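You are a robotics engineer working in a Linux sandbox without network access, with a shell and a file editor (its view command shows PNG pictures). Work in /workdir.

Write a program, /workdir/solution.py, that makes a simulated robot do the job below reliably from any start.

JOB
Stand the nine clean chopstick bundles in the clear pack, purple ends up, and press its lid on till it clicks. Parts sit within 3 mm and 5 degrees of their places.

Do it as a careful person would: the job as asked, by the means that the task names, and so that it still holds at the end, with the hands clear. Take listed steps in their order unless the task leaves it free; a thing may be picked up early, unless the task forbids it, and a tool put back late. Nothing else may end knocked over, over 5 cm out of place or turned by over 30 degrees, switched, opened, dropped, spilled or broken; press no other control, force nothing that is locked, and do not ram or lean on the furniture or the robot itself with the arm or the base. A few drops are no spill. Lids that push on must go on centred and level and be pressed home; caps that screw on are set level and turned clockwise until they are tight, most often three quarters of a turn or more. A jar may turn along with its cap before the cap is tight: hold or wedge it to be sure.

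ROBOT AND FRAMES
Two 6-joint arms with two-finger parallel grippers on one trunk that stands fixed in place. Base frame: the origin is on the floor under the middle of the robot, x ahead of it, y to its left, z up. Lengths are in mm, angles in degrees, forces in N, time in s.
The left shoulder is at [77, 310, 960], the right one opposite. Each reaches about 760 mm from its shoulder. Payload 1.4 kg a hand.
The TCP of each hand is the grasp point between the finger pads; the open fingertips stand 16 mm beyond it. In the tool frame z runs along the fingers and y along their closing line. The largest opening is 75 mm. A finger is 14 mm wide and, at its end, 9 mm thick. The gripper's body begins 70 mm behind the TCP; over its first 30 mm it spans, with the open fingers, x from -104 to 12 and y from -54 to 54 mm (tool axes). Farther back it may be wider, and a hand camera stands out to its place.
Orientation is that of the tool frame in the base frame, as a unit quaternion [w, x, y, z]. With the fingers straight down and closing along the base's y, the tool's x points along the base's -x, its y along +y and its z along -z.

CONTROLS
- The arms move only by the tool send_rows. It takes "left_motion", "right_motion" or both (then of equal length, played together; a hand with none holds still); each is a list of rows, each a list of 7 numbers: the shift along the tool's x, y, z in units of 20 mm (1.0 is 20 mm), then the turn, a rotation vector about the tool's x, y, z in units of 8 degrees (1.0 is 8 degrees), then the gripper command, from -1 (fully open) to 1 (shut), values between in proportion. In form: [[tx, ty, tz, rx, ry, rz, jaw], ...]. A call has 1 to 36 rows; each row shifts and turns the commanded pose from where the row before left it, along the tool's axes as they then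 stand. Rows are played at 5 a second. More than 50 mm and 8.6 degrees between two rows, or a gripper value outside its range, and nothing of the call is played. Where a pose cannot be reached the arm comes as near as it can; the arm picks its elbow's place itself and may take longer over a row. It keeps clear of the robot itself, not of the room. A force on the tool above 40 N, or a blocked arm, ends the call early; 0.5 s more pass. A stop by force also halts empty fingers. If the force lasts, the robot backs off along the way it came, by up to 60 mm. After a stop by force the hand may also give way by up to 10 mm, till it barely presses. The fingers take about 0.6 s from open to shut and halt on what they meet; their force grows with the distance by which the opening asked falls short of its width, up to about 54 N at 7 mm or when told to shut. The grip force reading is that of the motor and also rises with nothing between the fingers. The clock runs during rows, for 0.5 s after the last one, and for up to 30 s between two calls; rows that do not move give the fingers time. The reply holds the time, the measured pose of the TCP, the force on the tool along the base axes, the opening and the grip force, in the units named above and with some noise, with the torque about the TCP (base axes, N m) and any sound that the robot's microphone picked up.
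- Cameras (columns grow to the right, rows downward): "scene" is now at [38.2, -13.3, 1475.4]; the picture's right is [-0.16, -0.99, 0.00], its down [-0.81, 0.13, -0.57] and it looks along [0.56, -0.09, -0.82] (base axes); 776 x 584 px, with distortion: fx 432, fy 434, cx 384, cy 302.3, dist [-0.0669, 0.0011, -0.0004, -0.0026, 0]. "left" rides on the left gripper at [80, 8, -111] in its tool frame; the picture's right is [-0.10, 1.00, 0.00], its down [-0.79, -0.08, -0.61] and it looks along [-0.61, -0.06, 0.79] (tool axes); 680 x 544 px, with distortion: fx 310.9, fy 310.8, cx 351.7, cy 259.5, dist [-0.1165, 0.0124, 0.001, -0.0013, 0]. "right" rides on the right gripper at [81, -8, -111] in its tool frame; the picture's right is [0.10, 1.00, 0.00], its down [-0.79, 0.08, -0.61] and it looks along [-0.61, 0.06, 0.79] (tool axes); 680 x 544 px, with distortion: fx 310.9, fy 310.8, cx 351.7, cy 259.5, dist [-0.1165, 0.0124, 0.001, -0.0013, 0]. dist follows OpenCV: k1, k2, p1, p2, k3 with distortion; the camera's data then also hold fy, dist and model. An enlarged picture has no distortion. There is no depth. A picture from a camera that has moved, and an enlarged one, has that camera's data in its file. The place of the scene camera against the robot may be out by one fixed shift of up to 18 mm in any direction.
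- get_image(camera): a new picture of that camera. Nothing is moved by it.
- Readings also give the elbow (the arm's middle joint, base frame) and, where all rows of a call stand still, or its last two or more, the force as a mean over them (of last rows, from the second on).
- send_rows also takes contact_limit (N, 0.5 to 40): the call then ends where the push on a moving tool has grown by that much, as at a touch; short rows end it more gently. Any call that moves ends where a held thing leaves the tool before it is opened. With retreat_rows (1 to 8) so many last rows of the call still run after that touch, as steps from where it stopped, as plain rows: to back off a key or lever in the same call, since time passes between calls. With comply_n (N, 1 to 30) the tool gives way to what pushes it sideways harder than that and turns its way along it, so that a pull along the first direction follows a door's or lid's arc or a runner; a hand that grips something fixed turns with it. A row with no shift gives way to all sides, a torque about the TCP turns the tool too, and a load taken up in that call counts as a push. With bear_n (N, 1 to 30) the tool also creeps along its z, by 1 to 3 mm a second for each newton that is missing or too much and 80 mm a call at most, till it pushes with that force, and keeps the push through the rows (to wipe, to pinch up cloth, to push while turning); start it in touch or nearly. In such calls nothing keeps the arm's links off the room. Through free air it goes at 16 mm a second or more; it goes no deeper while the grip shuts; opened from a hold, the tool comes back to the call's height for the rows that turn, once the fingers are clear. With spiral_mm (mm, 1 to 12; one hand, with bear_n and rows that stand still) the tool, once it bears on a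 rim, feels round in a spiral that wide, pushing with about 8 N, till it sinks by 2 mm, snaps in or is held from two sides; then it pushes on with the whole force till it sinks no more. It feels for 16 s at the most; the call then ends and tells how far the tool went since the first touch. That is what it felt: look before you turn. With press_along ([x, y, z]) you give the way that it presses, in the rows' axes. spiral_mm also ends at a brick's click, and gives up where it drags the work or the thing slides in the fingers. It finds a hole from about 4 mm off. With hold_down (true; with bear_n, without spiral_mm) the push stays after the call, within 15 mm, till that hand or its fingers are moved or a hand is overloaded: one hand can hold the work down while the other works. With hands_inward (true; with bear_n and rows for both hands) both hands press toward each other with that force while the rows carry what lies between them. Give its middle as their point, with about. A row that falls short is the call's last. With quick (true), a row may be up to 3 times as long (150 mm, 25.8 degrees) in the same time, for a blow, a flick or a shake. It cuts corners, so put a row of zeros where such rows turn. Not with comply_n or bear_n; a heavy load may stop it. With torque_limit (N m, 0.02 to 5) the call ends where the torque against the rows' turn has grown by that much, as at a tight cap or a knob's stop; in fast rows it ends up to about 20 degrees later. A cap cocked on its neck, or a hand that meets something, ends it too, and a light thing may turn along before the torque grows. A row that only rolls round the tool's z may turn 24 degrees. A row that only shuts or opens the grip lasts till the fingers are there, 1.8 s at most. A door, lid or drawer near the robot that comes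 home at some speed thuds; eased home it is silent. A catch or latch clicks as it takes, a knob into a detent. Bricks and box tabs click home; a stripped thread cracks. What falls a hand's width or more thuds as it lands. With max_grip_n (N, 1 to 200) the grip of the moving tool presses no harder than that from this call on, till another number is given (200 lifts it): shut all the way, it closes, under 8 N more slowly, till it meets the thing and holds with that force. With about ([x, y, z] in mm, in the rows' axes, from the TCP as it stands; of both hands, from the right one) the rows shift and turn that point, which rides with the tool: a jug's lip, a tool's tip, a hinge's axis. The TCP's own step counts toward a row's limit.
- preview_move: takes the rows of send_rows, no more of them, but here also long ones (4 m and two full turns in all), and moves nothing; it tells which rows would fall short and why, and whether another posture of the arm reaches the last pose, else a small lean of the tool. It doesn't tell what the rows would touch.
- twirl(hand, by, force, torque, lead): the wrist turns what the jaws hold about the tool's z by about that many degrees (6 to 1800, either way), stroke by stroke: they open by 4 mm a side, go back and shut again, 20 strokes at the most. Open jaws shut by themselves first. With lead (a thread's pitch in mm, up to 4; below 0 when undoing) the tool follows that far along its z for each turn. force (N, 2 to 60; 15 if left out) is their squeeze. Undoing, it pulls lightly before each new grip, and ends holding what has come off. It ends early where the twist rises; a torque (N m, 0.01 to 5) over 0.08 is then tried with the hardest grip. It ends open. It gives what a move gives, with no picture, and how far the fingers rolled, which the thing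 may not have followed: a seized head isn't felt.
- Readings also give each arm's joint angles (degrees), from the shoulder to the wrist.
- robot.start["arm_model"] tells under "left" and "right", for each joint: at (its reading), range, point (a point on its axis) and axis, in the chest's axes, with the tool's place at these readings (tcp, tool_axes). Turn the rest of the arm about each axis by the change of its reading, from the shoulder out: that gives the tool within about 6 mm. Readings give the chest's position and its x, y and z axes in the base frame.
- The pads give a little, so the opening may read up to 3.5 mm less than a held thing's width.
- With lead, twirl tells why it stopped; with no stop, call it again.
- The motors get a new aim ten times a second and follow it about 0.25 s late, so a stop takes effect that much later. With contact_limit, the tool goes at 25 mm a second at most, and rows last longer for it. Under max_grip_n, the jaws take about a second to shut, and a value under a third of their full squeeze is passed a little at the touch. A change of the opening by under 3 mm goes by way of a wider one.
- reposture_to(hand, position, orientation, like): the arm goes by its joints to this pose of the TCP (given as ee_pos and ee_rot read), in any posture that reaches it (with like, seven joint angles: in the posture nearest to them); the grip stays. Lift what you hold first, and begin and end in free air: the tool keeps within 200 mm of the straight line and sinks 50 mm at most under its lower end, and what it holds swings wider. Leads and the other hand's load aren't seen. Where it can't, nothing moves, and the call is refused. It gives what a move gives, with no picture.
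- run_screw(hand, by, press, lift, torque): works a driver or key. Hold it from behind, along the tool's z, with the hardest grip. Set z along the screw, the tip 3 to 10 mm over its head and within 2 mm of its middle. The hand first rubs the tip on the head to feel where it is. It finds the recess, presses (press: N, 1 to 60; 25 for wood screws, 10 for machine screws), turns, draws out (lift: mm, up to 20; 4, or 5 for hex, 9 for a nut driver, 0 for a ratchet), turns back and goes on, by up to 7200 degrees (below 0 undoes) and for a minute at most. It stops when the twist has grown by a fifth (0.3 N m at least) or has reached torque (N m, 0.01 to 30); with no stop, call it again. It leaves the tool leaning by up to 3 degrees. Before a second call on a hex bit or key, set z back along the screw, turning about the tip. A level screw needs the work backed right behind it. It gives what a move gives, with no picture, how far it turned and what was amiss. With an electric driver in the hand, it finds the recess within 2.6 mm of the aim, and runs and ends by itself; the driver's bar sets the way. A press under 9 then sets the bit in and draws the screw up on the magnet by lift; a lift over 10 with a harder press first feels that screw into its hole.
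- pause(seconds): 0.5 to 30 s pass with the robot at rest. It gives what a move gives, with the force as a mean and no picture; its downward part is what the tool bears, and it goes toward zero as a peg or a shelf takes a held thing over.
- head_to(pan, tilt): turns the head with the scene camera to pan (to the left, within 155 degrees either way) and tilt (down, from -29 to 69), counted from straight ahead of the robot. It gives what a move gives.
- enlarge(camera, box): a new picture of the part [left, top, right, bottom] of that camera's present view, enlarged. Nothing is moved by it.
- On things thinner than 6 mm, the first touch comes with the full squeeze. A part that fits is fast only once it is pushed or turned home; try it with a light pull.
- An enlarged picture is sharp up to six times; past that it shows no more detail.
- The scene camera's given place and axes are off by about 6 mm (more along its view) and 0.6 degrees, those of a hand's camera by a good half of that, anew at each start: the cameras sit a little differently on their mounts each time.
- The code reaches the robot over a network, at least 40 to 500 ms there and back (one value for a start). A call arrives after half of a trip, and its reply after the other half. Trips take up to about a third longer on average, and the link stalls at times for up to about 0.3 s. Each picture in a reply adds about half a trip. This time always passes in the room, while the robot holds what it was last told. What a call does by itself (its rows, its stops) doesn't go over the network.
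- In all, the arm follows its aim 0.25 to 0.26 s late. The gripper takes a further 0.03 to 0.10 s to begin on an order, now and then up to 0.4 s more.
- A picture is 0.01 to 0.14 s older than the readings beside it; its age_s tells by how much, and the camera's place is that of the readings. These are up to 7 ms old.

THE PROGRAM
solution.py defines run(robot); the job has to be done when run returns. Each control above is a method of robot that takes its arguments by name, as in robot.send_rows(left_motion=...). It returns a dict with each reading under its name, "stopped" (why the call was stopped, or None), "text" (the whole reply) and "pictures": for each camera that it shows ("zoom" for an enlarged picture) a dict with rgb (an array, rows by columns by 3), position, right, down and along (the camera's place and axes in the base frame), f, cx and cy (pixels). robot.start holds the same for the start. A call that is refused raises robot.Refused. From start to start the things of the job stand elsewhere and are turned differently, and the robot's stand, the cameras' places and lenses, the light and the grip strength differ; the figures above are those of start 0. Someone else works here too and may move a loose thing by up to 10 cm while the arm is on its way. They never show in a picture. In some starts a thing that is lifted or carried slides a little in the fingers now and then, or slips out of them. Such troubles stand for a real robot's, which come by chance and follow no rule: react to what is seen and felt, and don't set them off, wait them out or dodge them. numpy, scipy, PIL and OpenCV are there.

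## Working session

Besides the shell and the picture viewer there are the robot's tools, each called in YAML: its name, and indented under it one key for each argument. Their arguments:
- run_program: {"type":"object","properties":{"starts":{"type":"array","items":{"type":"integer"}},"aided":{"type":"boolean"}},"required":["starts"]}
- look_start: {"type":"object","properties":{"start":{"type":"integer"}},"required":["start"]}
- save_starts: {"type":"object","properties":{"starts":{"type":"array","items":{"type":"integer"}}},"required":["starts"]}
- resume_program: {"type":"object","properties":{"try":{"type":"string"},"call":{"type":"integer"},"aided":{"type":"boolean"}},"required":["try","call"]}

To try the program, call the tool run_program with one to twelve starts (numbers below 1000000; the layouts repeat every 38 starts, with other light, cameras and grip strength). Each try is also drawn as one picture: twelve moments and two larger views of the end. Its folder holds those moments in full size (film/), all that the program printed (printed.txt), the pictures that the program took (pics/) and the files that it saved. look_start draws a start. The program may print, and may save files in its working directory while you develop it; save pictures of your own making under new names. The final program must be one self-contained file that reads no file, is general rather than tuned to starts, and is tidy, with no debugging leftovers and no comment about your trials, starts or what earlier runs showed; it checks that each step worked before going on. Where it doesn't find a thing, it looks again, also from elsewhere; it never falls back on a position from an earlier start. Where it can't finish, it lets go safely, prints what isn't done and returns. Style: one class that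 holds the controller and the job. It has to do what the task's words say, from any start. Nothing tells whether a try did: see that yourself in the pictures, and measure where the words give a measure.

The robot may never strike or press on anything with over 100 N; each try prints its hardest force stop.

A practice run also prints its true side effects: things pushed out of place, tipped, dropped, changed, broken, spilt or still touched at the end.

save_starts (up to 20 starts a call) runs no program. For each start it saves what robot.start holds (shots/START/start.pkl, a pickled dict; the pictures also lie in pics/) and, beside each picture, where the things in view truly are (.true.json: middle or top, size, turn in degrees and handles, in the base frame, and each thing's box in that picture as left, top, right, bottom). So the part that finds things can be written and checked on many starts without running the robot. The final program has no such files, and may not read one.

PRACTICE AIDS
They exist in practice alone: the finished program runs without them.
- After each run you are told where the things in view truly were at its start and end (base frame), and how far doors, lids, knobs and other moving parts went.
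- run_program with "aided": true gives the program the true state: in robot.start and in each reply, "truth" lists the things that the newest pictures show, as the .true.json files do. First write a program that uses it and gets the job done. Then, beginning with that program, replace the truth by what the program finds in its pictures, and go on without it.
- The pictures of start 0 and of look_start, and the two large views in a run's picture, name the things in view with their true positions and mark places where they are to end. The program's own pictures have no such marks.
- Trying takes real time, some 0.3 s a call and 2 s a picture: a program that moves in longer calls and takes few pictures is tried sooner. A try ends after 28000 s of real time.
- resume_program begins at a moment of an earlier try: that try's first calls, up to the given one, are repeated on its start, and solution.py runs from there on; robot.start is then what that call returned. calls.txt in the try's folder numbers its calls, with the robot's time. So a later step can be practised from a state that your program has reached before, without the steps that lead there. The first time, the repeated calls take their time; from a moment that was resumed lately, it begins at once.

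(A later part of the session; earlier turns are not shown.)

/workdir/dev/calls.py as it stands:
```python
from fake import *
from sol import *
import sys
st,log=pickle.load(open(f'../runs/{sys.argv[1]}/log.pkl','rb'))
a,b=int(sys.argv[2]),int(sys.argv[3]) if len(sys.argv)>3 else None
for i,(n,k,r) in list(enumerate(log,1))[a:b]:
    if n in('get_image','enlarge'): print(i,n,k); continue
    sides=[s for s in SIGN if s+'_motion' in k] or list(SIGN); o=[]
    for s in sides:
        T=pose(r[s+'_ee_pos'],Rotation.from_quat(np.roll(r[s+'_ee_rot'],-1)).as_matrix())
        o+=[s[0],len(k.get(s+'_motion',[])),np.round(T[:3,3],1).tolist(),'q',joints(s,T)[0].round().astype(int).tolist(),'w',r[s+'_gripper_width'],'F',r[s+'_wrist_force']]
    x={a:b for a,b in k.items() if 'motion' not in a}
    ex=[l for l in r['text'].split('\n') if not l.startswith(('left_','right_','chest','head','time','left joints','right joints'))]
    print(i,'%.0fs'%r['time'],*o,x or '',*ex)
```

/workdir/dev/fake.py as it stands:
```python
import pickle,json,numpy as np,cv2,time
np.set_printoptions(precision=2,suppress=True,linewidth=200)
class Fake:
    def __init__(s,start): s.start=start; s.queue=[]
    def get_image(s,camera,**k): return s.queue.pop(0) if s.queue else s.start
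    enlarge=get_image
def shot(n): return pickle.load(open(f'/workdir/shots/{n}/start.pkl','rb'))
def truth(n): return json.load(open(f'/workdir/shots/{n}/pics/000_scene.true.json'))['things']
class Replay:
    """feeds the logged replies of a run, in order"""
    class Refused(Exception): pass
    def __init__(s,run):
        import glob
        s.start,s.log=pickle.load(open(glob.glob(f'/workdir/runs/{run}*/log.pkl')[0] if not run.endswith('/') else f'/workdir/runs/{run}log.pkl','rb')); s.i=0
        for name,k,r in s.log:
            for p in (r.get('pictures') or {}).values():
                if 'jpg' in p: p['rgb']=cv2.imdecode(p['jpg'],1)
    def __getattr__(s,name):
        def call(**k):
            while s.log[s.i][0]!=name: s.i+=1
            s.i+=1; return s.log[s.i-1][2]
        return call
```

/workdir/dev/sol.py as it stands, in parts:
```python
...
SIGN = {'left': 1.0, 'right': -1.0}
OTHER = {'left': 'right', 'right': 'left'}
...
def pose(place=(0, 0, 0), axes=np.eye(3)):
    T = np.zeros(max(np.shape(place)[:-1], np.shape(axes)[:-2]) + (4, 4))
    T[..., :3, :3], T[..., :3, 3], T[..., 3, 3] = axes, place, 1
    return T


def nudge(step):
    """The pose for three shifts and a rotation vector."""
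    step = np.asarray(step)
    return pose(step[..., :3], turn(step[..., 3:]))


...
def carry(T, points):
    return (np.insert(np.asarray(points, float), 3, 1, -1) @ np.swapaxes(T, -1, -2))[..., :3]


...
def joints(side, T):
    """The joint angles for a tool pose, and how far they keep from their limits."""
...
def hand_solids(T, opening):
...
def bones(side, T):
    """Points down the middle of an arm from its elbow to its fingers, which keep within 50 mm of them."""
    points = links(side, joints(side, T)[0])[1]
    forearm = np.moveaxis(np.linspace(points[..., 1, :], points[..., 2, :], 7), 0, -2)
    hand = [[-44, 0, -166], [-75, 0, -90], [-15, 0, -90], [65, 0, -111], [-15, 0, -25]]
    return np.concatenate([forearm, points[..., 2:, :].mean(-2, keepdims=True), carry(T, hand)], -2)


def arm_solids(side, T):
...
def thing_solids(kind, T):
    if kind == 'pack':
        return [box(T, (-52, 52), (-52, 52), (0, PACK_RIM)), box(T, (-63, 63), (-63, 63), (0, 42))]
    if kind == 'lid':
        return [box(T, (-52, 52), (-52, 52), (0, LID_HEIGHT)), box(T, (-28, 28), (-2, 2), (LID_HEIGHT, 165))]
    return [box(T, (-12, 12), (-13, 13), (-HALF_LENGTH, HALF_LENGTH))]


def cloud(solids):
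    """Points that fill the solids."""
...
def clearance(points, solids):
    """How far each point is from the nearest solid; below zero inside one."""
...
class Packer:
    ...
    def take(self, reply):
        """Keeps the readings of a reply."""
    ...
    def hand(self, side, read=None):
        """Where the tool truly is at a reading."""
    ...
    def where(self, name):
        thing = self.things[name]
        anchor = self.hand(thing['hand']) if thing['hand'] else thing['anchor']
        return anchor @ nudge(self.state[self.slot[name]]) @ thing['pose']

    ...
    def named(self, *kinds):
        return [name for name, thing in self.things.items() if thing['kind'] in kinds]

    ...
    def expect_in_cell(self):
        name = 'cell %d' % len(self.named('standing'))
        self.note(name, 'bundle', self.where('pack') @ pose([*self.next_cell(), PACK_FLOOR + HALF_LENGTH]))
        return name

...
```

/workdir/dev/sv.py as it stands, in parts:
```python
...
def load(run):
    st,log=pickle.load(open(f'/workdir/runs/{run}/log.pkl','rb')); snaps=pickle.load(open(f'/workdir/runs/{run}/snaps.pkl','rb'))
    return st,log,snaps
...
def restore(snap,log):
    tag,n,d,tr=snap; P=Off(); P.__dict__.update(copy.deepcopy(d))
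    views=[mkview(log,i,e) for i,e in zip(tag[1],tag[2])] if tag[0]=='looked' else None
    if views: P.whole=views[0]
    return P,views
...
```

run_program:
  starts: [7,33,21,16,1,23,2,26]
  aided: true

```text
start 7: the program ran to its end; ended at 1798 s after 752 calls; force stops 0; side effects: none; picture: runs/028_start7/film.png
truly, at the start (base frame, mm): chopstick bundle middle [549.0, 172.0, 752.0], turned -87.0 degrees; chopstick bundle middle [532.0, 225.0, 752.0], turned -89.0 degrees; chopstick bundle middle [560.0, 282.0, 752.0], turned -93.0 degrees; chopstick bundle middle [523.0, 341.0, 752.0], turned -93.0 degrees; chopstick bundle middle [524.0, 392.0, 752.0], turned -89.0 degrees; chopstick bundle middle [564.0, -72.0, 752.0], turned -87.0 degrees; chopstick bundle middle [545.0, -179.0, 752.0], turned -89.0 degrees; chopstick bundle middle [534.0, -235.0, 752.0], turned -90.0 degrees; chopstick bundle middle [583.0, -313.0, 752.0], turned -85.0 degrees; clear lid middle [643.0, 23.0, 822.0], turned 178.0 degrees; yellow chopstick rest middle [420.0, -405.0, 748.0], turned 5.0 degrees; blue chopstick rest middle [420.0, -475.0, 748.0], turned -6.0 degrees; scrap tray middle [435.0, 645.0, 752.0], turned -90.0 degrees; thumb nut middle [560.0, 525.0, 747.0], turned -90.0 degrees; thumb nut middle [560.0, 575.0, 747.0], turned -90.0 degrees; black chopstick middle [600.0, -445.0, 758.0], turned 0.0 degrees
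truly, at the end (base frame, mm): chopstick bundle middle [518.0, 51.0, 872.0], turned 90.0 degrees; chopstick bundle middle [516.0, 18.0, 872.0], turned -90.0 degrees; chopstick bundle middle [484.0, 51.0, 872.0], turned -90.0 degrees; chopstick bundle middle [452.0, 81.0, 872.0], turned 90.0 degrees; chopstick bundle middle [453.0, 20.0, 872.0], turned 90.0 degrees; chopstick bundle middle [518.0, 81.0, 872.0], turned -90.0 degrees; chopstick bundle middle [484.0, 80.0, 872.0], turned 90.0 degrees; chopstick bundle middle [485.0, 19.0, 872.0], turned -90.0 degrees; chopstick bundle middle [453.0, 51.0, 872.0], turned -90.0 degrees; clear lid middle [485.0, 50.0, 949.0], turned -90.0 degrees; blue chopstick rest middle [420.0, -475.0, 748.0], turned -6.0 degrees; yellow chopstick rest middle [420.0, -405.0, 748.0], turned 5.0 degrees; scrap tray middle [435.0, 645.0, 752.0], turned -90.0 degrees; thumb nut middle [560.0, 525.0, 747.0], turned -90.0 degrees; thumb nut middle [560.0, 575.0, 747.0], turned -90.0 degrees
[73] DROP bundle 0 [ 18.5  28.5 259.2] [-0. -0.  1.]
[73] Setback: dropped.
[120] DROP bundle 1 [ 66.6 103.  297.5] [ 0.  -0.2  1. ]
[120] Setback: dropped.
[252] DROP bundle 2 [-14.  -58.8 393.1] [-0.7 -0.1  0.7]
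[252] Setback: dropped.
[504] DROP bundle 9 [158.8  98.  350.6] [ 0.5 -0.5  0.7]
[504] Setback: dropped.
[572] Setback: the lid is not where it was.
[602] Setback: the lid is not where it was.
[632] Setback: the lid is not where it was.
[752] Done: nine bundles stand in the pack and the lid has clicked home.

start 33: the program ran to its end; ended at 1916 s after 781 calls; force stops 0; side effects: none; picture: runs/028_start33/film.png
truly, at the start (base frame, mm): chopstick bundle middle [571.0, -32.0, 752.0], turned -96.0 degrees; chopstick bundle middle [532.0, 31.0, 752.0], turned -91.0 degrees; chopstick bundle middle [525.0, 85.0, 752.0], turned -93.0 degrees; chopstick bundle middle [533.0, 136.0, 752.0], turned -91.0 degrees; chopstick bundle middle [535.0, 187.0, 752.0], turned -93.0 degrees; chopstick bundle middle [615.0, -263.0, 752.0], turned -93.0 degrees; chopstick bundle middle [572.0, -385.0, 752.0], turned -93.0 degrees; chopstick bundle middle [532.0, -433.0, 752.0], turned -90.0 degrees; chopstick bundle middle [563.0, -527.0, 752.0], turned -84.0 degrees; clear lid middle [649.0, -140.0, 822.0], turned -110.0 degrees; scrap tray middle [435.0, 445.0, 752.0], turned -90.0 degrees; yellow chopstick rest middle [420.0, -605.0, 748.0], turned 5.0 degrees; thumb nut middle [560.0, 325.0, 747.0], turned -90.0 degrees; blue chopstick rest middle [420.0, -675.0, 748.0], turned -6.0 degrees; thumb nut middle [560.0, 375.0, 747.0], turned -90.0 degrees; element cover middle [520.0, 500.0, 747.0], turned -90.0 degrees
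truly, at the end (base frame, mm): chopstick bundle middle [518.0, -165.0, 884.0], turned -90.0 degrees; chopstick bundle middle [516.0, -104.0, 876.0], turned -90.0 degrees; chopstick bundle middle [487.0, -165.0, 884.0], turned 90.0 degrees; chopstick bundle middle [484.0, -134.0, 880.0], turned -90.0 degrees; chopstick bundle middle [484.0, -104.0, 876.0], turned -90.0 degrees; chopstick bundle middle [517.0, -134.0, 880.0], turned 90.0 degrees; chopstick bundle middle [532.0, -270.0, 753.0], turned 179.0 degrees; chopstick bundle middle [453.0, -135.0, 880.0], turned -91.0 degrees; chopstick bundle middle [455.0, -165.0, 884.0], turned 90.0 degrees; clear lid middle [732.0, -175.0, 822.0], turned -82.0 degrees; yellow chopstick rest middle [420.0, -605.0, 748.0], turned 5.0 degrees; scrap tray middle [435.0, 445.0, 752.0], turned -90.0 degrees; blue chopstick rest middle [420.0, -675.0, 748.0], turned -6.0 degrees; element cover middle [520.0, 500.0, 747.0], turned -90.0 degrees; spoilt bundle middle [533.0, -324.0, 752.0], turned -89.0 degrees; thumb nut middle [560.0, 375.0, 747.0], turned -90.0 degrees
[51] Setback: the left arm finds no free way.
[89] DROP bundle 4 [ 28.    5.2 294.4] [0.9 0.4 0.2]
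[89] Setback: dropped.
[289] DROP bundle 5 [ 90.2 -94.2 365.6] [-0.2  0.4  0.9]
[289] Setback: dropped.
[377] DROP bundle 8 [111.3 -60.3 431.1] [ 0.6 -0.2  0.7]
[377] Setback: dropped.
[432] Setback: the bundle slipped out of the fingers.
[566] DROP bundle 0 [ 156.  -133.9   78. ] [ 1.   0.2 -0. ]
[566] Setback: dropped.
[636] Setback: the bundle is not where it was.
[665] Setback: the bundle is not where it was.
[703] Setback: a move was stopped in row 12 (right hand): the arm was blocked (hand on something outside); the commanded pose is now the measured one.
[712] Setback: the right arm fell short.
[736] Setback: the right arm fell short.
[759] Setback: the right arm fell short.
[776] Setback: the right arm fell short.
[779] Setback: the right arm fell short.
[781] Not done: 9 of nine bundles stand in the pack, and the lid is not home.

start 21: the program ran to its end; ended at 2095 s after 814 calls; force stops 1, the hardest at 43 N; side effects: bundle on the floor; picture: runs/028_start21/film.png
truly, at the start (base frame, mm): chopstick bundle middle [522.0, 12.0, 752.0], turned -90.0 degrees; chopstick bundle middle [514.0, 62.0, 752.0], turned -90.0 degrees; chopstick bundle middle [546.0, 141.0, 752.0], turned -90.0 degrees; chopstick bundle middle [659.0, 187.0, 752.0], turned -92.0 degrees; chopstick bundle middle [487.0, 236.0, 752.0], turned -89.0 degrees; chopstick bundle middle [530.0, -220.0, 752.0], turned -91.0 degrees; chopstick bundle middle [549.0, -331.0, 752.0], turned -89.0 degrees; chopstick bundle middle [545.0, -380.0, 752.0], turned -88.0 degrees; chopstick bundle middle [514.0, -456.0, 752.0], turned -89.0 degrees; clear lid middle [686.0, -97.0, 822.0], turned -33.0 degrees; scrap tray middle [435.0, 495.0, 752.0], turned -90.0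 degrees; yellow chopstick rest middle [420.0, -555.0, 748.0], turned 5.0 degrees; blue chopstick rest middle [420.0, -625.0, 748.0], turned -6.0 degrees; element cover middle [520.0, 550.0, 747.0], turned -90.0 degrees; thumb nut middle [560.0, 425.0, 747.0], turned -90.0 degrees; thumb nut middle [560.0, 375.0, 747.0], turned -90.0 degrees
truly, at the end (base frame, mm): chopstick bundle middle [518.0, -131.0, 872.0], turned -89.0 degrees; chopstick bundle middle [515.0, -100.0, 872.0], turned 91.0 degrees; chopstick bundle middle [515.0, -69.0, 872.0], turned 91.0 degrees; chopstick bundle middle [484.0, -101.0, 872.0], turned 91.0 degrees; chopstick bundle middle [453.0, -133.0, 872.0], turned 90.0 degrees; chopstick bundle middle [483.0, -130.0, 872.0], turned -89.0 degrees; chopstick bundle middle [483.0, -70.0, 872.0], turned -89.0 degrees; chopstick bundle middle [452.0, -100.0, 872.0], turned -89.0 degrees; clear lid middle [485.0, -100.0, 949.0], turned -90.0 degrees; scrap tray middle [435.0, 495.0, 752.0], turned -90.0 degrees; yellow chopstick rest middle [420.0, -555.0, 748.0], turned 5.0 degrees; blue chopstick rest middle [420.0, -625.0, 748.0], turned -6.0 degrees; element cover middle [520.0, 550.0, 747.0], turned -90.0 degrees; thumb nut middle [560.0, 425.0, 747.0], turned -90.0 degrees; thumb nut middle [560.0, 375.0, 747.0], turned -90.0 degrees
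[135] DROP bundle 1 [171.7 -20.9 362.9] [0.6 0.  0.8]
[135] Setback: dropped.
[218] Setback: a move was stopped in row 30 (left hand): the force on the tool passed its limit at 43 N (the readings are from after the stop); the commanded pose is now the measured one.
[233] DROP bundle 4 [107.1 -44.8 320.8] [-0.8 -0.2  0.6]
[233] Setback: dropped.
[321] DROP bundle 3 [ 53.8 151.6 298.2] [-0.9  0.4  0.1]
[321] Setback: dropped.
[349] Setback: the bundle is not where it was.
[377] Setback: the bundle is not where it was.
[610] Setback: the bundle slipped out of the fingers.
[635] Setback: no clean bundle is found.
[659] SKIP no clean bundle is found
[659] Setback: no clean bundle is found.
[664] Setback: the lid is not where it was.
[703] Setback: the lid is not seen in the hand.
[814] Done: nine bundles stand in the pack and the lid has clicked home.

start 16: the program ran to its end; ended at 1961 s after 693 calls; force stops 0; side effects: none; picture: runs/028_start16/film.png
truly, at the start (base frame, mm): chopstick bundle middle [421.0, 72.0, 752.0], turned -88.0 degrees; chopstick bundle middle [404.0, 126.0, 752.0], turned -92.0 degrees; chopstick bundle middle [364.0, 183.0, 752.0], turned -94.0 degrees; chopstick bundle middle [362.0, 239.0, 752.0], turned -93.0 degrees; chopstick bundle middle [383.0, 297.0, 752.0], turned -89.0 degrees; chopstick bundle middle [390.0, -161.0, 752.0], turned -95.0 degrees; chopstick bundle middle [462.0, -274.0, 752.0], turned -92.0 degrees; chopstick bundle middle [382.0, -333.0, 752.0], turned -90.0 degrees; chopstick bundle middle [436.0, -422.0, 752.0], turned -83.0 degrees; clear lid middle [506.0, -48.0, 822.0], turned -89.0 degrees; yellow chopstick rest middle [270.0, -505.0, 748.0], turned 5.0 degrees; blue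 chopstick rest middle [270.0, -575.0, 748.0], turned -6.0 degrees; scrap tray middle [285.0, 545.0, 752.0], turned -90.0 degrees; thumb nut middle [410.0, 425.0, 747.0], turned -90.0 degrees; thumb nut middle [410.0, 475.0, 747.0], turned -90.0 degrees; element cover middle [370.0, 600.0, 747.0], turned -90.0 degrees
truly, at the end (base frame, mm): chopstick bundle middle [365.0, -80.0, 872.0], turned -90.0 degrees; chopstick bundle middle [366.0, -17.0, 872.0], turned -90.0 degrees; chopstick bundle middle [334.0, -81.0, 872.0], turned -90.0 degrees; chopstick bundle middle [334.0, -17.0, 872.0], turned 90.0 degrees; chopstick bundle middle [304.0, -48.0, 872.0], turned -90.0 degrees; chopstick bundle middle [365.0, -49.0, 872.0], turned -90.0 degrees; chopstick bundle middle [338.0, -48.0, 872.0], turned 90.0 degrees; chopstick bundle middle [304.0, -79.0, 872.0], turned 90.0 degrees; chopstick bundle middle [304.0, -17.0, 872.0], turned 90.0 degrees; clear lid middle [336.0, -49.0, 949.0], turned -90.0 degrees; yellow chopstick rest middle [270.0, -505.0, 748.0], turned 5.0 degrees; scrap tray middle [282.0, 548.0, 752.0], turned -91.0 degrees; blue chopstick rest middle [270.0, -575.0, 748.0], turned -6.0 degrees; thumb nut middle [410.0, 475.0, 747.0], turned -90.0 degrees; thumb nut middle [411.0, 427.0, 747.0], turned -91.0 degrees; element cover middle [370.0, 600.0, 747.0], turned -90.0 degrees
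[80] DROP bundle 2 [ 117.3 -108.3  107.2] [0.9 0.1 0.3]
[80] Setback: dropped.
[261] DROP bundle 6 [179.5 -26.  360.8] [-0.1  0.4  0.9]
[261] Setback: dropped.
[382] DROP bundle 8 [ 57.3 184.  352.9] [0.5 0.  0.9]
[382] Setback: dropped.
[524] DROP bundle 9 [   7.6 -154.2  336.3] [0.2 0.3 0.9]
[524] Setback: dropped.
[600] DROP lid [ 38.2  69.2 283.7] [0. 0. 1.]
[600] Setback: dropped.
[693] Done: nine bundles stand in the pack and the lid has clicked home.

start 1: the program ran to its end; ended at 2271 s after 801 calls; force stops 0; side effects: none; picture: runs/028_start1/film.png
truly, at the start (base frame, mm): chopstick bundle middle [514.0, -39.0, 752.0], turned -81.0 degrees; chopstick bundle middle [435.0, 22.0, 752.0], turned -91.0 degrees; chopstick bundle middle [412.0, 87.0, 752.0], turned -91.0 degrees; chopstick bundle middle [453.0, 136.0, 752.0], turned -91.0 degrees; chopstick bundle middle [424.0, 192.0, 752.0], turned -89.0 degrees; chopstick bundle middle [420.0, -269.0, 752.0], turned -87.0 degrees; chopstick bundle middle [444.0, -379.0, 752.0], turned -89.0 degrees; chopstick bundle middle [449.0, -439.0, 752.0], turned -91.0 degrees; chopstick bundle middle [467.0, -511.0, 752.0], turned -96.0 degrees; clear lid middle [575.0, -170.0, 822.0], turned 98.0 degrees; clear pack middle [385.0, -150.0, 818.0], turned -90.0 degrees; spoilt bundle middle [433.0, -324.0, 752.0], turned -89.0 degrees; scrap tray middle [335.0, 445.0, 752.0], turned -90.0 degrees; thumb nut middle [460.0, 325.0, 747.0], turned -90.0 degrees; thumb nut middle [460.0, 375.0, 747.0], turned -90.0 degrees; cover clip middle [520.0, 325.0, 749.0], turned -90.0 degrees
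truly, at the end (base frame, mm): chopstick bundle middle [418.0, -181.0, 872.0], turned -90.0 degrees; chopstick bundle middle [418.0, -151.0, 872.0], turned -90.0 degrees; chopstick bundle middle [417.0, -118.0, 872.0], turned -90.0 degrees; chopstick bundle middle [386.0, -149.0, 872.0], turned 90.0 degrees; chopstick bundle middle [355.0, -180.0, 872.0], turned -90.0 degrees; chopstick bundle middle [355.0, -119.0, 872.0], turned 90.0 degrees; chopstick bundle middle [387.0, -182.0, 872.0], turned 90.0 degrees; chopstick bundle middle [386.0, -118.0, 872.0], turned -90.0 degrees; chopstick bundle middle [355.0, -149.0, 872.0], turned -90.0 degrees; clear lid middle [386.0, -149.0, 949.0], turned -91.0 degrees; scrap tray middle [335.0, 445.0, 752.0], turned -90.0 degrees; yellow chopstick rest middle [320.0, -605.0, 748.0], turned 5.0 degrees; element cover middle [420.0, 500.0, 747.0], turned -90.0 degrees; blue chopstick rest middle [320.0, -675.0, 748.0], turned -6.0 degrees; thumb nut middle [460.0, 375.0, 747.0], turned -90.0 degrees; spoilt bundle middle [433.0, -324.0, 752.0], turned -89.0 degrees
[79] DROP bundle 4 [ 105.2 -311.8  229.5] [ 0.7 -0.1  0.7]
[79] Setback: dropped.
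[149] Setback: the bundle is not where it was.
[177] Setback: the bundle is not where it was.
[205] Setback: the bundle is not where it was.
[351] DROP bundle 2 [ 84.5 140.  323.9] [-0.5  0.3  0.8]
[351] Setback: dropped.
[499] DROP bundle 6 [ 11.4 131.5 313.6] [-0.2  0.1  1. ]
[499] Setback: dropped.
[593] DROP bundle 1 [ 145.2 -107.3  359.9] [ 0.  -0.3 -1. ]
[593] Setback: dropped.
[711] DROP lid [ 99.6 130.5 245.4] [ 0.1 -0.   1. ]
[711] Setback: dropped.
[801] Done: nine bundles stand in the pack and the lid has clicked home.

start 23: the program ran to its end; ended at 2257 s after 1034 calls; force stops 0; side effects: none; picture: runs/028_start23/film.png
truly, at the start (base frame, mm): chopstick bundle middle [433.0, 175.0, 752.0], turned -91.0 degrees; chopstick bundle middle [435.0, 222.0, 752.0], turned -91.0 degrees; chopstick bundle middle [425.0, 287.0, 752.0], turned -91.0 degrees; chopstick bundle middle [433.0, 336.0, 752.0], turned -91.0 degrees; chopstick bundle middle [471.0, 382.0, 752.0], turned -91.0 degrees; chopstick bundle middle [473.0, -44.0, 752.0], turned -87.0 degrees; chopstick bundle middle [491.0, -176.0, 752.0], turned -87.0 degrees; chopstick bundle middle [426.0, -226.0, 752.0], turned -89.0 degrees; chopstick bundle middle [385.0, -286.0, 752.0], turned -87.0 degrees; clear lid middle [553.0, 74.0, 822.0], turned -1.0 degrees; yellow chopstick rest middle [320.0, -405.0, 748.0], turned 5.0 degrees; blue chopstick rest middle [320.0, -475.0, 748.0], turned -6.0 degrees; clear pack middle [385.0, 50.0, 818.0], turned -90.0 degrees; black chopstick middle [500.0, -445.0, 758.0], turned 0.0 degrees; red chopstick middle [500.0, -417.0, 758.0], turned 0.0 degrees; yellow chopstick middle [500.0, -473.0, 758.0], turned 0.0 degrees
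truly, at the end (base frame, mm): chopstick bundle middle [384.0, 51.0, 872.0], turned 90.0 degrees; chopstick bundle middle [419.0, 51.0, 872.0], turned 90.0 degrees; chopstick bundle middle [384.0, 19.0, 872.0], turned -90.0 degrees; chopstick bundle middle [354.0, 82.0, 872.0], turned 90.0 degrees; chopstick bundle middle [354.0, 19.0, 872.0], turned -90.0 degrees; chopstick bundle middle [415.0, 82.0, 872.0], turned -90.0 degrees; chopstick bundle middle [416.0, 19.0, 872.0], turned -90.0 degrees; chopstick bundle middle [385.0, 81.0, 872.0], turned -90.0 degrees; chopstick bundle middle [356.0, 50.0, 872.0], turned 90.0 degrees; clear lid middle [386.0, 50.0, 949.0], turned 89.0 degrees; blue chopstick rest middle [320.0, -475.0, 748.0], turned -6.0 degrees; yellow chopstick rest middle [320.0, -405.0, 748.0], turned 5.0 degrees; scrap tray middle [335.0, 645.0, 752.0], turned -90.0 degrees; thumb nut middle [460.0, 525.0, 747.0], turned -90.0 degrees; thumb nut middle [460.0, 575.0, 747.0], turned -90.0 degrees; cover clip middle [520.0, 525.0, 749.0], turned -90.0 degrees
[134] DROP bundle 0 [ 31.6 232.5 133.2] [-1.  -0.1  0.2]
[134] Setback: dropped.
[238] DROP bundle 6 [107.7 -16.4 323.4] [-0.5 -0.2  0.8]
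[238] Setback: dropped.
[415] Setback: the left hand missed.
[429] Setback: the left hand missed.
[635] Setback: the bundle does not go into its cell.
[745] DROP bundle 8 [-33.6  -1.1 288.9] [ 0. -0.  1.]
[745] Setback: dropped.
[789] DROP bundle 7 [162.7  36.6 266.9] [ 0.6 -0.4  0.7]
[789] Setback: dropped.
[856] Setback: the lid is not where it was.
[886] Setback: the lid is not where it was.
[930] Setback: the lid is not where it was.
[1034] Done: nine bundles stand in the pack and the lid has clicked home.

start 2: the program ran to its end; ended at 1604 s after 714 calls; force stops 0; side effects: none; picture: runs/028_start2/film.png
truly, at the start (base frame, mm): chopstick bundle middle [546.0, 103.0, 752.0], turned -87.0 degrees; chopstick bundle middle [518.0, 173.0, 752.0], turned -94.0 degrees; chopstick bundle middle [533.0, 232.0, 752.0], turned -92.0 degrees; chopstick bundle middle [500.0, 297.0, 752.0], turned -91.0 degrees; chopstick bundle middle [480.0, 348.0, 752.0], turned -89.0 degrees; chopstick bundle middle [446.0, -110.0, 752.0], turned -93.0 degrees; chopstick bundle middle [518.0, -234.0, 752.0], turned -88.0 degrees; chopstick bundle middle [482.0, -283.0, 752.0], turned -90.0 degrees; chopstick bundle middle [503.0, -376.0, 752.0], turned -86.0 degrees; clear lid middle [593.0, 11.0, 822.0], turned 86.0 degrees; yellow chopstick rest middle [370.0, -455.0, 748.0], turned 5.0 degrees; blue chopstick rest middle [370.0, -525.0, 748.0], turned -6.0 degrees; scrap tray middle [385.0, 595.0, 752.0], turned -90.0 degrees; thumb nut middle [510.0, 475.0, 747.0], turned -90.0 degrees; thumb nut middle [510.0, 525.0, 747.0], turned -90.0 degrees; element cover middle [470.0, 650.0, 747.0], turned -90.0 degrees
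truly, at the end (base frame, mm): chopstick bundle middle [403.0, 31.0, 872.0], turned -90.0 degrees; chopstick bundle middle [466.0, 0.0, 872.0], turned 90.0 degrees; chopstick bundle middle [466.0, 31.0, 872.0], turned 90.0 degrees; chopstick bundle middle [436.0, 0.0, 872.0], turned 90.0 degrees; chopstick bundle middle [403.0, -30.0, 872.0], turned 90.0 degrees; chopstick bundle middle [466.0, -29.0, 872.0], turned -90.0 degrees; chopstick bundle middle [435.0, -29.0, 872.0], turned 90.0 degrees; chopstick bundle middle [435.0, 32.0, 872.0], turned -91.0 degrees; chopstick bundle middle [404.0, 1.0, 872.0], turned 89.0 degrees; clear lid middle [436.0, 1.0, 949.0], turned 89.0 degrees; yellow chopstick rest middle [370.0, -455.0, 748.0], turned 5.0 degrees; blue chopstick rest middle [370.0, -525.0, 748.0], turned -6.0 degrees; scrap tray middle [385.0, 595.0, 752.0], turned -90.0 degrees; thumb nut middle [510.0, 475.0, 747.0], turned -90.0 degrees; thumb nut middle [510.0, 525.0, 747.0], turned -90.0 degrees; element cover middle [470.0, 650.0, 747.0], turned -90.0 degrees
[215] DROP bundle 1 [  71.5 -161.7  215.8] [-0.   0.5  0.9]
[215] Setback: dropped.
[322] DROP bundle 0 [ -9.5  -5.  272.8] [0. 0. 1.]
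[322] Setback: dropped.
[350] Setback: the bundle is not where it was.
[605] DROP lid [ -8.4  -1.  138.8] [0. 0. 1.]
[605] Setback: dropped.
[629] Setback: the lid is not found.
[652] Setback: the lid is not found.
[714] Done: nine bundles stand in the pack and the lid has clicked home.

start 26: the program ran to its end; ended at 2481 s after 879 calls; force stops 0; side effects: bundle spoilt was pushed out of place; bundle is still touched; picture: runs/028_start26/film.png
truly, at the start (base frame, mm): chopstick bundle middle [554.0, 5.0, 752.0], turned -97.0 degrees; chopstick bundle middle [565.0, 83.0, 752.0], turned -91.0 degrees; chopstick bundle middle [524.0, 126.0, 752.0], turned -90.0 degrees; chopstick bundle middle [517.0, 184.0, 752.0], turned -88.0 degrees; chopstick bundle middle [526.0, 242.0, 752.0], turned -89.0 degrees; chopstick bundle middle [539.0, -217.0, 752.0], turned -91.0 degrees; chopstick bundle middle [593.0, -328.0, 752.0], turned -93.0 degrees; chopstick bundle middle [548.0, -386.0, 752.0], turned -89.0 degrees; chopstick bundle middle [486.0, -490.0, 752.0], turned -82.0 degrees; clear lid middle [656.0, -110.0, 822.0], turned -152.0 degrees; scrap tray middle [435.0, 495.0, 752.0], turned -90.0 degrees; yellow chopstick rest middle [420.0, -555.0, 748.0], turned 5.0 degrees; blue chopstick rest middle [420.0, -625.0, 748.0], turned -6.0 degrees; element cover middle [520.0, 550.0, 747.0], turned -90.0 degrees; thumb nut middle [560.0, 425.0, 747.0], turned -90.0 degrees; thumb nut middle [560.0, 375.0, 747.0], turned -90.0 degrees
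truly, at the end (base frame, mm): chopstick bundle middle [514.0, -130.0, 872.0], turned -90.0 degrees; chopstick bundle middle [517.0, -69.0, 872.0], turned 90.0 degrees; chopstick bundle middle [484.0, -99.0, 872.0], turned -90.0 degrees; chopstick bundle middle [453.0, -100.0, 872.0], turned 90.0 degrees; chopstick bundle middle [517.0, -101.0, 872.0], turned -90.0 degrees; chopstick bundle middle [483.0, -131.0, 872.0], turned -90.0 degrees; chopstick bundle middle [485.0, -69.0, 872.0], turned -90.0 degrees; chopstick bundle middle [453.0, -70.0, 872.0], turned -90.0 degrees; clear lid middle [725.0, 61.0, 792.0], turned -46.0 degrees; yellow chopstick rest middle [420.0, -555.0, 748.0], turned 5.0 degrees; scrap tray middle [435.0, 495.0, 752.0], turned -90.0 degrees; blue chopstick rest middle [420.0, -625.0, 748.0], turned -6.0 degrees; element cover middle [520.0, 550.0, 747.0], turned -90.0 degrees; thumb nut middle [560.0, 425.0, 747.0], turned -90.0 degrees; thumb nut middle [560.0, 375.0, 747.0], turned -90.0 degrees; spoilt bundle middle [452.0, -130.0, 872.0], turned 90.0 degrees
[163] DROP bundle 0 [ 40.5  68.2 296.7] [-0.  0.  1.]
[163] Setback: dropped.
[264] Setback: the bundle is not seen in the hand.
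[268] DROP bundle 6 [-76.2 108.8 356.7] [-1.   0.3  0.2]
[268] Setback: dropped.
[397] DROP bundle 7 [ 91.  -58.3 375.5] [0.6 0.3 0.7]
[397] Setback: dropped.
[425] Setback: the bundle is not where it was.
[454] Setback: the bundle is not where it was.
[618] DROP bundle 9 [   2.2 -390.6   67.3] [-1.  -0.1 -0. ]
[618] Setback: dropped.
[694] DROP lid [184.2  28.9 100.1] [ 0.1 -0.3  1. ]
[694] Setback: dropped.
[720] Setback: no hand reaches the lid.
[746] Setback: no hand reaches the lid.
[772] Setback: no hand reaches the lid.
[798] Setback: no hand reaches the lid.
[824] Setback: no hand reaches the lid.
[850] Setback: no hand reaches the lid.
[876] Setback: no hand reaches the lid.
[879] Not done: 9 of nine bundles stand in the pack, and the lid is not home.
```

```bash
cd /workdir; n() { grep -v "measure \['\(left\|right\)'\] ck:.*id:" runs/$1/notes.txt | awk -v a=$2 -v b=$3 '$1>=a && $1<=b' | sed "s/\['scene', 'left'.*'right'\]/ALL/" | cut -c1-150; }; n 028_start21 130 235; cd dev; python3 calls.py 028_start21 208 222 | cut -c1-190; python3 - <<'E'
from sv import *
st,log,snaps=load('028_start21')
for n in (160,208,213,215,216,217,230):
    for m in range(n,n+8):
        r=log[m-1][2]
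        if r.get('truth'): print(m,[(t['name'][:9],t['centre'],t['yaw'],t['tilt']) for t in r['truth'] if (t['name']=='chopstick bundle' and t['centre'][2]>756) or 'lid' in t['name']]); break
E
```

```text
135 >>> DROP bundle 1 [171.7 -20.9 362.9] [0.6 0.  0.8]
135 >>> Setback: dropped.
160 measure ALL id:9896|0:777
160     lid lid [222.4  -1.7  -0.6] z [ -0.  -0. 100.]
160     bundle 0 bundle [188.5 162.5  11.9] z [92. 38. -0.]
160     bundle 6 spoilt [  50.8 -170.    12.2] z [-100.   -1.   -0.]
160 surveyed 7 + 2
172 measure ['right', 'scene'] bundle 2 ba9 cu3 moved [-2.6 -0.1  0.8  0.1 -1.3 -0. ]
181 measure ['left', 'scene'] bundle 2 ba9 bo6 cu8 to9 moved [ 1.1  2.4 -1.3 -0.3  0.4  0.1]
190 measure ['left', 'scene'] bundle 2 ba7 bo9 cu8 fo9 to8 moved [ 0.6 -0.4  1.6  0.  -0.1  0. ]
218 >>> Setback: a move was stopped in row 30 (left hand): the force on the tool passed its limit at 43 N (the readings are from after the stop); the 
225 measure ['left', 'scene'] bundle 4 ba7 cu7 moved [ 0.   0.1 -5.3 -0.  -0.4 -0. ]
233 >>> DROP bundle 4 [107.1 -44.8 320.8] [-0.8 -0.2  0.6]
233 >>> Setback: dropped.
209 545s r 16 [551.9, -332.2, 833.9] q [-5, 47, 72, 42, 4, -4] w 37.7 F [-0.2, 0.8, 0.8] 
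210 get_image {'camera': 'right'}
211 547s r 5 [555.3, -330.6, 794.6] q [-4, 51, 73, 37, 4, -4] w 37.7 F [-0.1, 0.7, -0.2] 
212 548s r 1 [549.0, -330.2, 786.4] q [-4, 51, 75, 36, 4, -4] w 37.7 F [-0.9, 1.3, 1.2] 
213 550s r 4 [549.5, -330.6, 761.2] q [-4, 54, 77, 32, 4, -4] w 37.7 F [0.0, 0.3, 1.2] 
214 551s r 3 [549.5, -330.1, 760.4] q [-4, 54, 77, 32, 3, -4] w 24.7 F [0.3, -0.7, 1.0] 
215 553s r 4 [540.2, -329.9, 810.0] q [-4, 49, 74, 42, 3, -4] w 24.7 F [0.5, -0.5, -0.4] 
216 556s r 10 [525.4, -337.0, 907.1] q [-14, 47, 59, 64, 28, -4] w 24.7 F [-0.1, -0.2, -0.8] 
217 enlarge {'camera': 'scene', 'box': [491, 222, 621, 319]}
218 567s l 36 [388.4, -58.1, 864.0] q [-48, 32, 92, 31, -11, 72] w 58.0 F [1.4, 0.0, 0.4]  stops so far: 1, the hardest at 43 N stopped in row 30 (left hand): the force on the tool passed it
219 568s l 3 [391.9, -64.3, 866.3] q [-48, 32, 92, 29, -12, 73] w 58.1 F [-1.1, -0.1, 0.9]  stops so far: 1, the hardest at 43 N
220 570s l 5 [385.6, -48.9, 911.9] q [-48, 27, 90, 38, -12, 74] w 58.3 F [-0.1, 0.7, 0.8]  stops so far: 1, the hardest at 43 N
221 577s l 29 [270.5, 480.4, 1008.4] q [43, -8, 106, 62, -6, 7] w 58.3 F [0.3, 0.4, 0.2]  stops so far: 1, the hardest at 43 N
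222 580s r 8 [488.8, -286.7, 903.4] q [-11, 42, 71, 63, 38, -6] w 24.7 F [1.6, -0.5, -0.9]  stops so far: 1, the hardest at 43 N
160 [('chopstick', [515.0, -131.0, 872.0], -90.0, 0), ('chopstick', [514.0, -100.0, 872.0], 90.0, 0), ('clear lid', [706.0, -105.0, 822.0], -36.0, 0)]
208 [('chopstick', [514.0, -131.0, 872.0], -90.0, 0), ('chopstick', [514.0, -101.0, 872.0], 90.0, 0), ('chopstick', [515.0, -71.0, 872.0], 90.0, 0), ('clear lid', [706.0, -105.0, 822.0], -36.0, 0)]
213 [('chopstick', [514.0, -131.0, 872.0], -90.0, 0), ('chopstick', [514.0, -101.0, 872.0], 90.0, 0), ('chopstick', [515.0, -71.0, 872.0], 90.0, 0), ('clear lid', [706.0, -105.0, 822.0], -36.0, 0)]
215 [('chopstick', [514.0, -131.0, 872.0], -90.0, 0), ('chopstick', [514.0, -101.0, 872.0], 90.0, 0), ('chopstick', [515.0, -71.0, 872.0], 90.0, 0), ('chopstick', [539.0, -330.0, 801.0], -89.0, 88), ('clear lid', [706.0, -105.0, 822.0], -36.0, 0)]
216 [('chopstick', [514.0, -131.0, 872.0], -90.0, 0), ('chopstick', [514.0, -101.0, 872.0], 90.0, 0), ('chopstick', [515.0, -71.0, 872.0], 90.0, 0), ('chopstick', [523.0, -333.0, 896.0], -92.0, 86), ('clear lid', [706.0, -105.0, 822.0], -36.0, 0)]
217 [('chopstick', [514.0, -131.0, 872.0], -90.0, 0), ('chopstick', [514.0, -101.0, 872.0], 90.0, 0), ('chopstick', [515.0, -71.0, 872.0], 90.0, 0), ('chopstick', [523.0, -333.0, 896.0], -92.0, 86), ('clear lid', [706.0, -105.0, 822.0], -36.0, 0)]
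230 [('chopstick', [516.0, -132.0, 872.0], -90.0, 0), ('chopstick', [516.0, -101.0, 872.0], 90.0, 0), ('chopstick', [517.0, -70.0, 872.0], 90.0, 0), ('chopstick', [485.0, -281.0, 891.0], -88.0, 84), ('clear lid', [706.0, -105.0, 822.0], -36.0, 0)]
```

```bash
cd /workdir/dev; cat > rm.py <<'E'
from sv import *
def readpose(r,s): return pose(r[s+'_ee_pos'],Rotation.from_quat(np.roll(r[s+'_ee_rot'],-1)).as_matrix())
run,n=sys.argv[1],int(sys.argv[2]); st,log,snaps=load(run)
P,_=restore([s for s in snaps if s[1]<=n and s[0][0]=='surveyed'][-1],log)
for k in P.named('standing'): del P.things[k]
tr=[e[2]['truth'] for e in log[:n] if e[2].get('truth') and e[1].get('camera')=='scene'][-1]
cnt=sum(t['name']=='chopstick bundle' and abs(t['centre'][2]-872)<3 for t in tr)
while len(P.named('standing'))<cnt: P.things[P.expect_in_cell()]['kind']='standing'
prev=[e[2] for e in log[:n-1] if 'left_ee_pos' in e[2]][-1]; P.take(prev)
name,k,r=log[n-1]; side=[s for s in SIGN if s+'_motion' in k][0]; T=readpose(prev,side)
static=[s for nm in P.named('pack','standing','lid') for s in thing_solids(P.things[nm]['kind'],P.where(nm))]
other=hand_solids(P.hand(OTHER[side]),25)+arm_solids(OTHER[side],P.read[OTHER[side]]); pts=cloud(hand_solids(pose(),60))
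print('pack',P.where('pack')[:3,3],cnt)
for i,row in enumerate(k[side+'_motion']):
    T=T@nudge(np.array(row[:6])*([20]*3+[8]*3)); H=P.hand(side,T)
    if i%2 or i>len(k[side+'_motion'])-3: print(i+1,H[:3,3].round(),joints(side,T)[0].round(),'hand-static %d arm-static %d hand-other %d arm-other %d'%(clearance(carry(H,pts),static).min(),clearance(bones(side,H)[:9],static).min()-50,clearance(carry(H,pts),other).min(),clearance(bones(side,H)[:9],other).min()-50))
E
python3 rm.py 028_start21 218
```

```text
pack [487.51 -87.53 740.26] 3
2 [ 270.  472. 1023.] [ 41.  -8. 101.  66.  -7.   8.] hand-static 508 arm-static 554 hand-other 659 arm-other 537
4 [ 312.  443. 1015.] [ 33.  -3.  99.  64. -11.  11.] hand-static 467 arm-static 523 hand-other 660 arm-other 549
6 [ 352.  402. 1001.] [ 24.   1.  98.  62. -15.  14.] hand-static 417 arm-static 478 hand-other 654 arm-other 556
8 [382. 356. 986.] [ 15.   5.  97.  60. -17.  18.] hand-static 364 arm-static 427 hand-other 626 arm-other 556
10 [403. 307. 968.] [  6.   9.  97.  57. -19.  23.] hand-static 304 arm-static 373 hand-other 567 arm-other 550
12 [415. 256. 949.] [ -3.  12.  97.  53. -20.  28.] hand-static 247 arm-static 317 hand-other 508 arm-other 537
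14 [421. 206. 930.] [-11.  15.  98.  49. -21.  33.] hand-static 193 arm-static 262 hand-other 450 arm-other 507
16 [422. 156. 912.] [-19.  18.  98.  45. -21.  39.] hand-static 152 arm-static 211 hand-other 400 arm-other 461
18 [419. 106. 894.] [-26.  21.  98.  40. -21.  45.] hand-static 102 arm-static 166 hand-other 361 arm-other 412
20 [414.  56. 879.] [-33.  24.  98.  35. -21.  52.] hand-static 66 arm-static 131 hand-other 309 arm-other 366
22 [407.   5. 867.] [-40.  27.  98.  29. -21.  59.] hand-static 8 arm-static 109 hand-other 264 arm-other 322
24 [400. -47. 858.] [-45.  31.  96.  23. -21.  66.] hand-static -5 arm-static 101 hand-other 225 arm-other 281
26 [ 395. -100.  856.] [-50.  34.  94.  16. -22.  73.] hand-static 4 arm-static 93 hand-other 189 arm-other 245
28 [ 393. -153.  862.] [-53.  38.  91.   9. -23.  80.] hand-static 5 arm-static 92 hand-other 153 arm-other 213
30 [ 396. -203.  876.] [-56.  42.  87.   2. -25.  87.] hand-static 9 arm-static 89 hand-other 114 arm-other 189
32 [ 406. -246.  900.] [-56.  46.  81.  -6. -27.  94.] hand-static 11 arm-static 83 hand-other 66 arm-other 173
34 [ 415. -268.  920.] [-56.  49.  77. -11. -29.  98.] hand-static 6 arm-static 79 hand-other 37 arm-other 164
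35 [ 418. -271.  924.] [-56.  49.  77. -12. -30.  98.] hand-static 3 arm-static 78 hand-other 32 arm-other 162
36 [ 418. -271.  924.] [-56.  49.  77. -12. -30.  98.] hand-static 3 arm-static 78 hand-other 32 arm-other 162
```

```bash
cd /workdir; ls; ls dev src; wc -l src/*.py; cat dev/mk.sh
```

```text
__pycache__
dev
pics
runs
shots
solution.py
src
start0
dev:
base.py
boxcal.py
cal.pkl
calls.py
dbg.py
dropview.py
exp_a.py
exp_b.py
exp_c.py
exp_cal.py
exp_d.py
exp_e.py
exp_f.py
exp_g.py
exp_h.py
exp_j.py
exp_k.py
exp_m.py
exp_n.py
fake.py
h1.py
h2.py
hc.py
ho.py
hunt.py
hunt2.py
hv.py
ik.py
kin.py
kinlid.py
kinsim.py
l1.py
l2.py
l3.py
l4.py
l5.py
l6.py
m1.py
m2.pkl
m2.py
m3.py
m4.py
m5.py
m6.py
m7.pkl
m7.py
m8.py
m9.py
mk.sh
mont.py
plot_trace.py
r1.py
r2.py
r3.py
r4.py
reach.py
rm.py
sol.py
src_021
src_025
src_026
sv.py
t1.py
t2.py
t3.py
vis.py

src:
a_head.py
b_edges.py
c_core.py
d_move.py
e_survey.py
f_pick.py
g_fill.py
h_lid.py
i_work.py
  272 src/a_head.py
  159 src/b_edges.py
  237 src/c_core.py
  114 src/d_move.py
  195 src/e_survey.py
  209 src/f_pick.py
   94 src/g_fill.py
  194 src/h_lid.py
   65 src/i_work.py
 1539 total
#!/bin/bash
# usage: mk.sh [exp]  -> builds dev/sol.py and solution.py
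cd /workdir; cat src/[a-z]_*.py > dev/sol.py
if [ -n "$1" ]; then cat dev/sol.py dev/dbg.py dev/$1.py > solution.py; else cp dev/sol.py solution.py; fi
python3 -m py_compile solution.py
```

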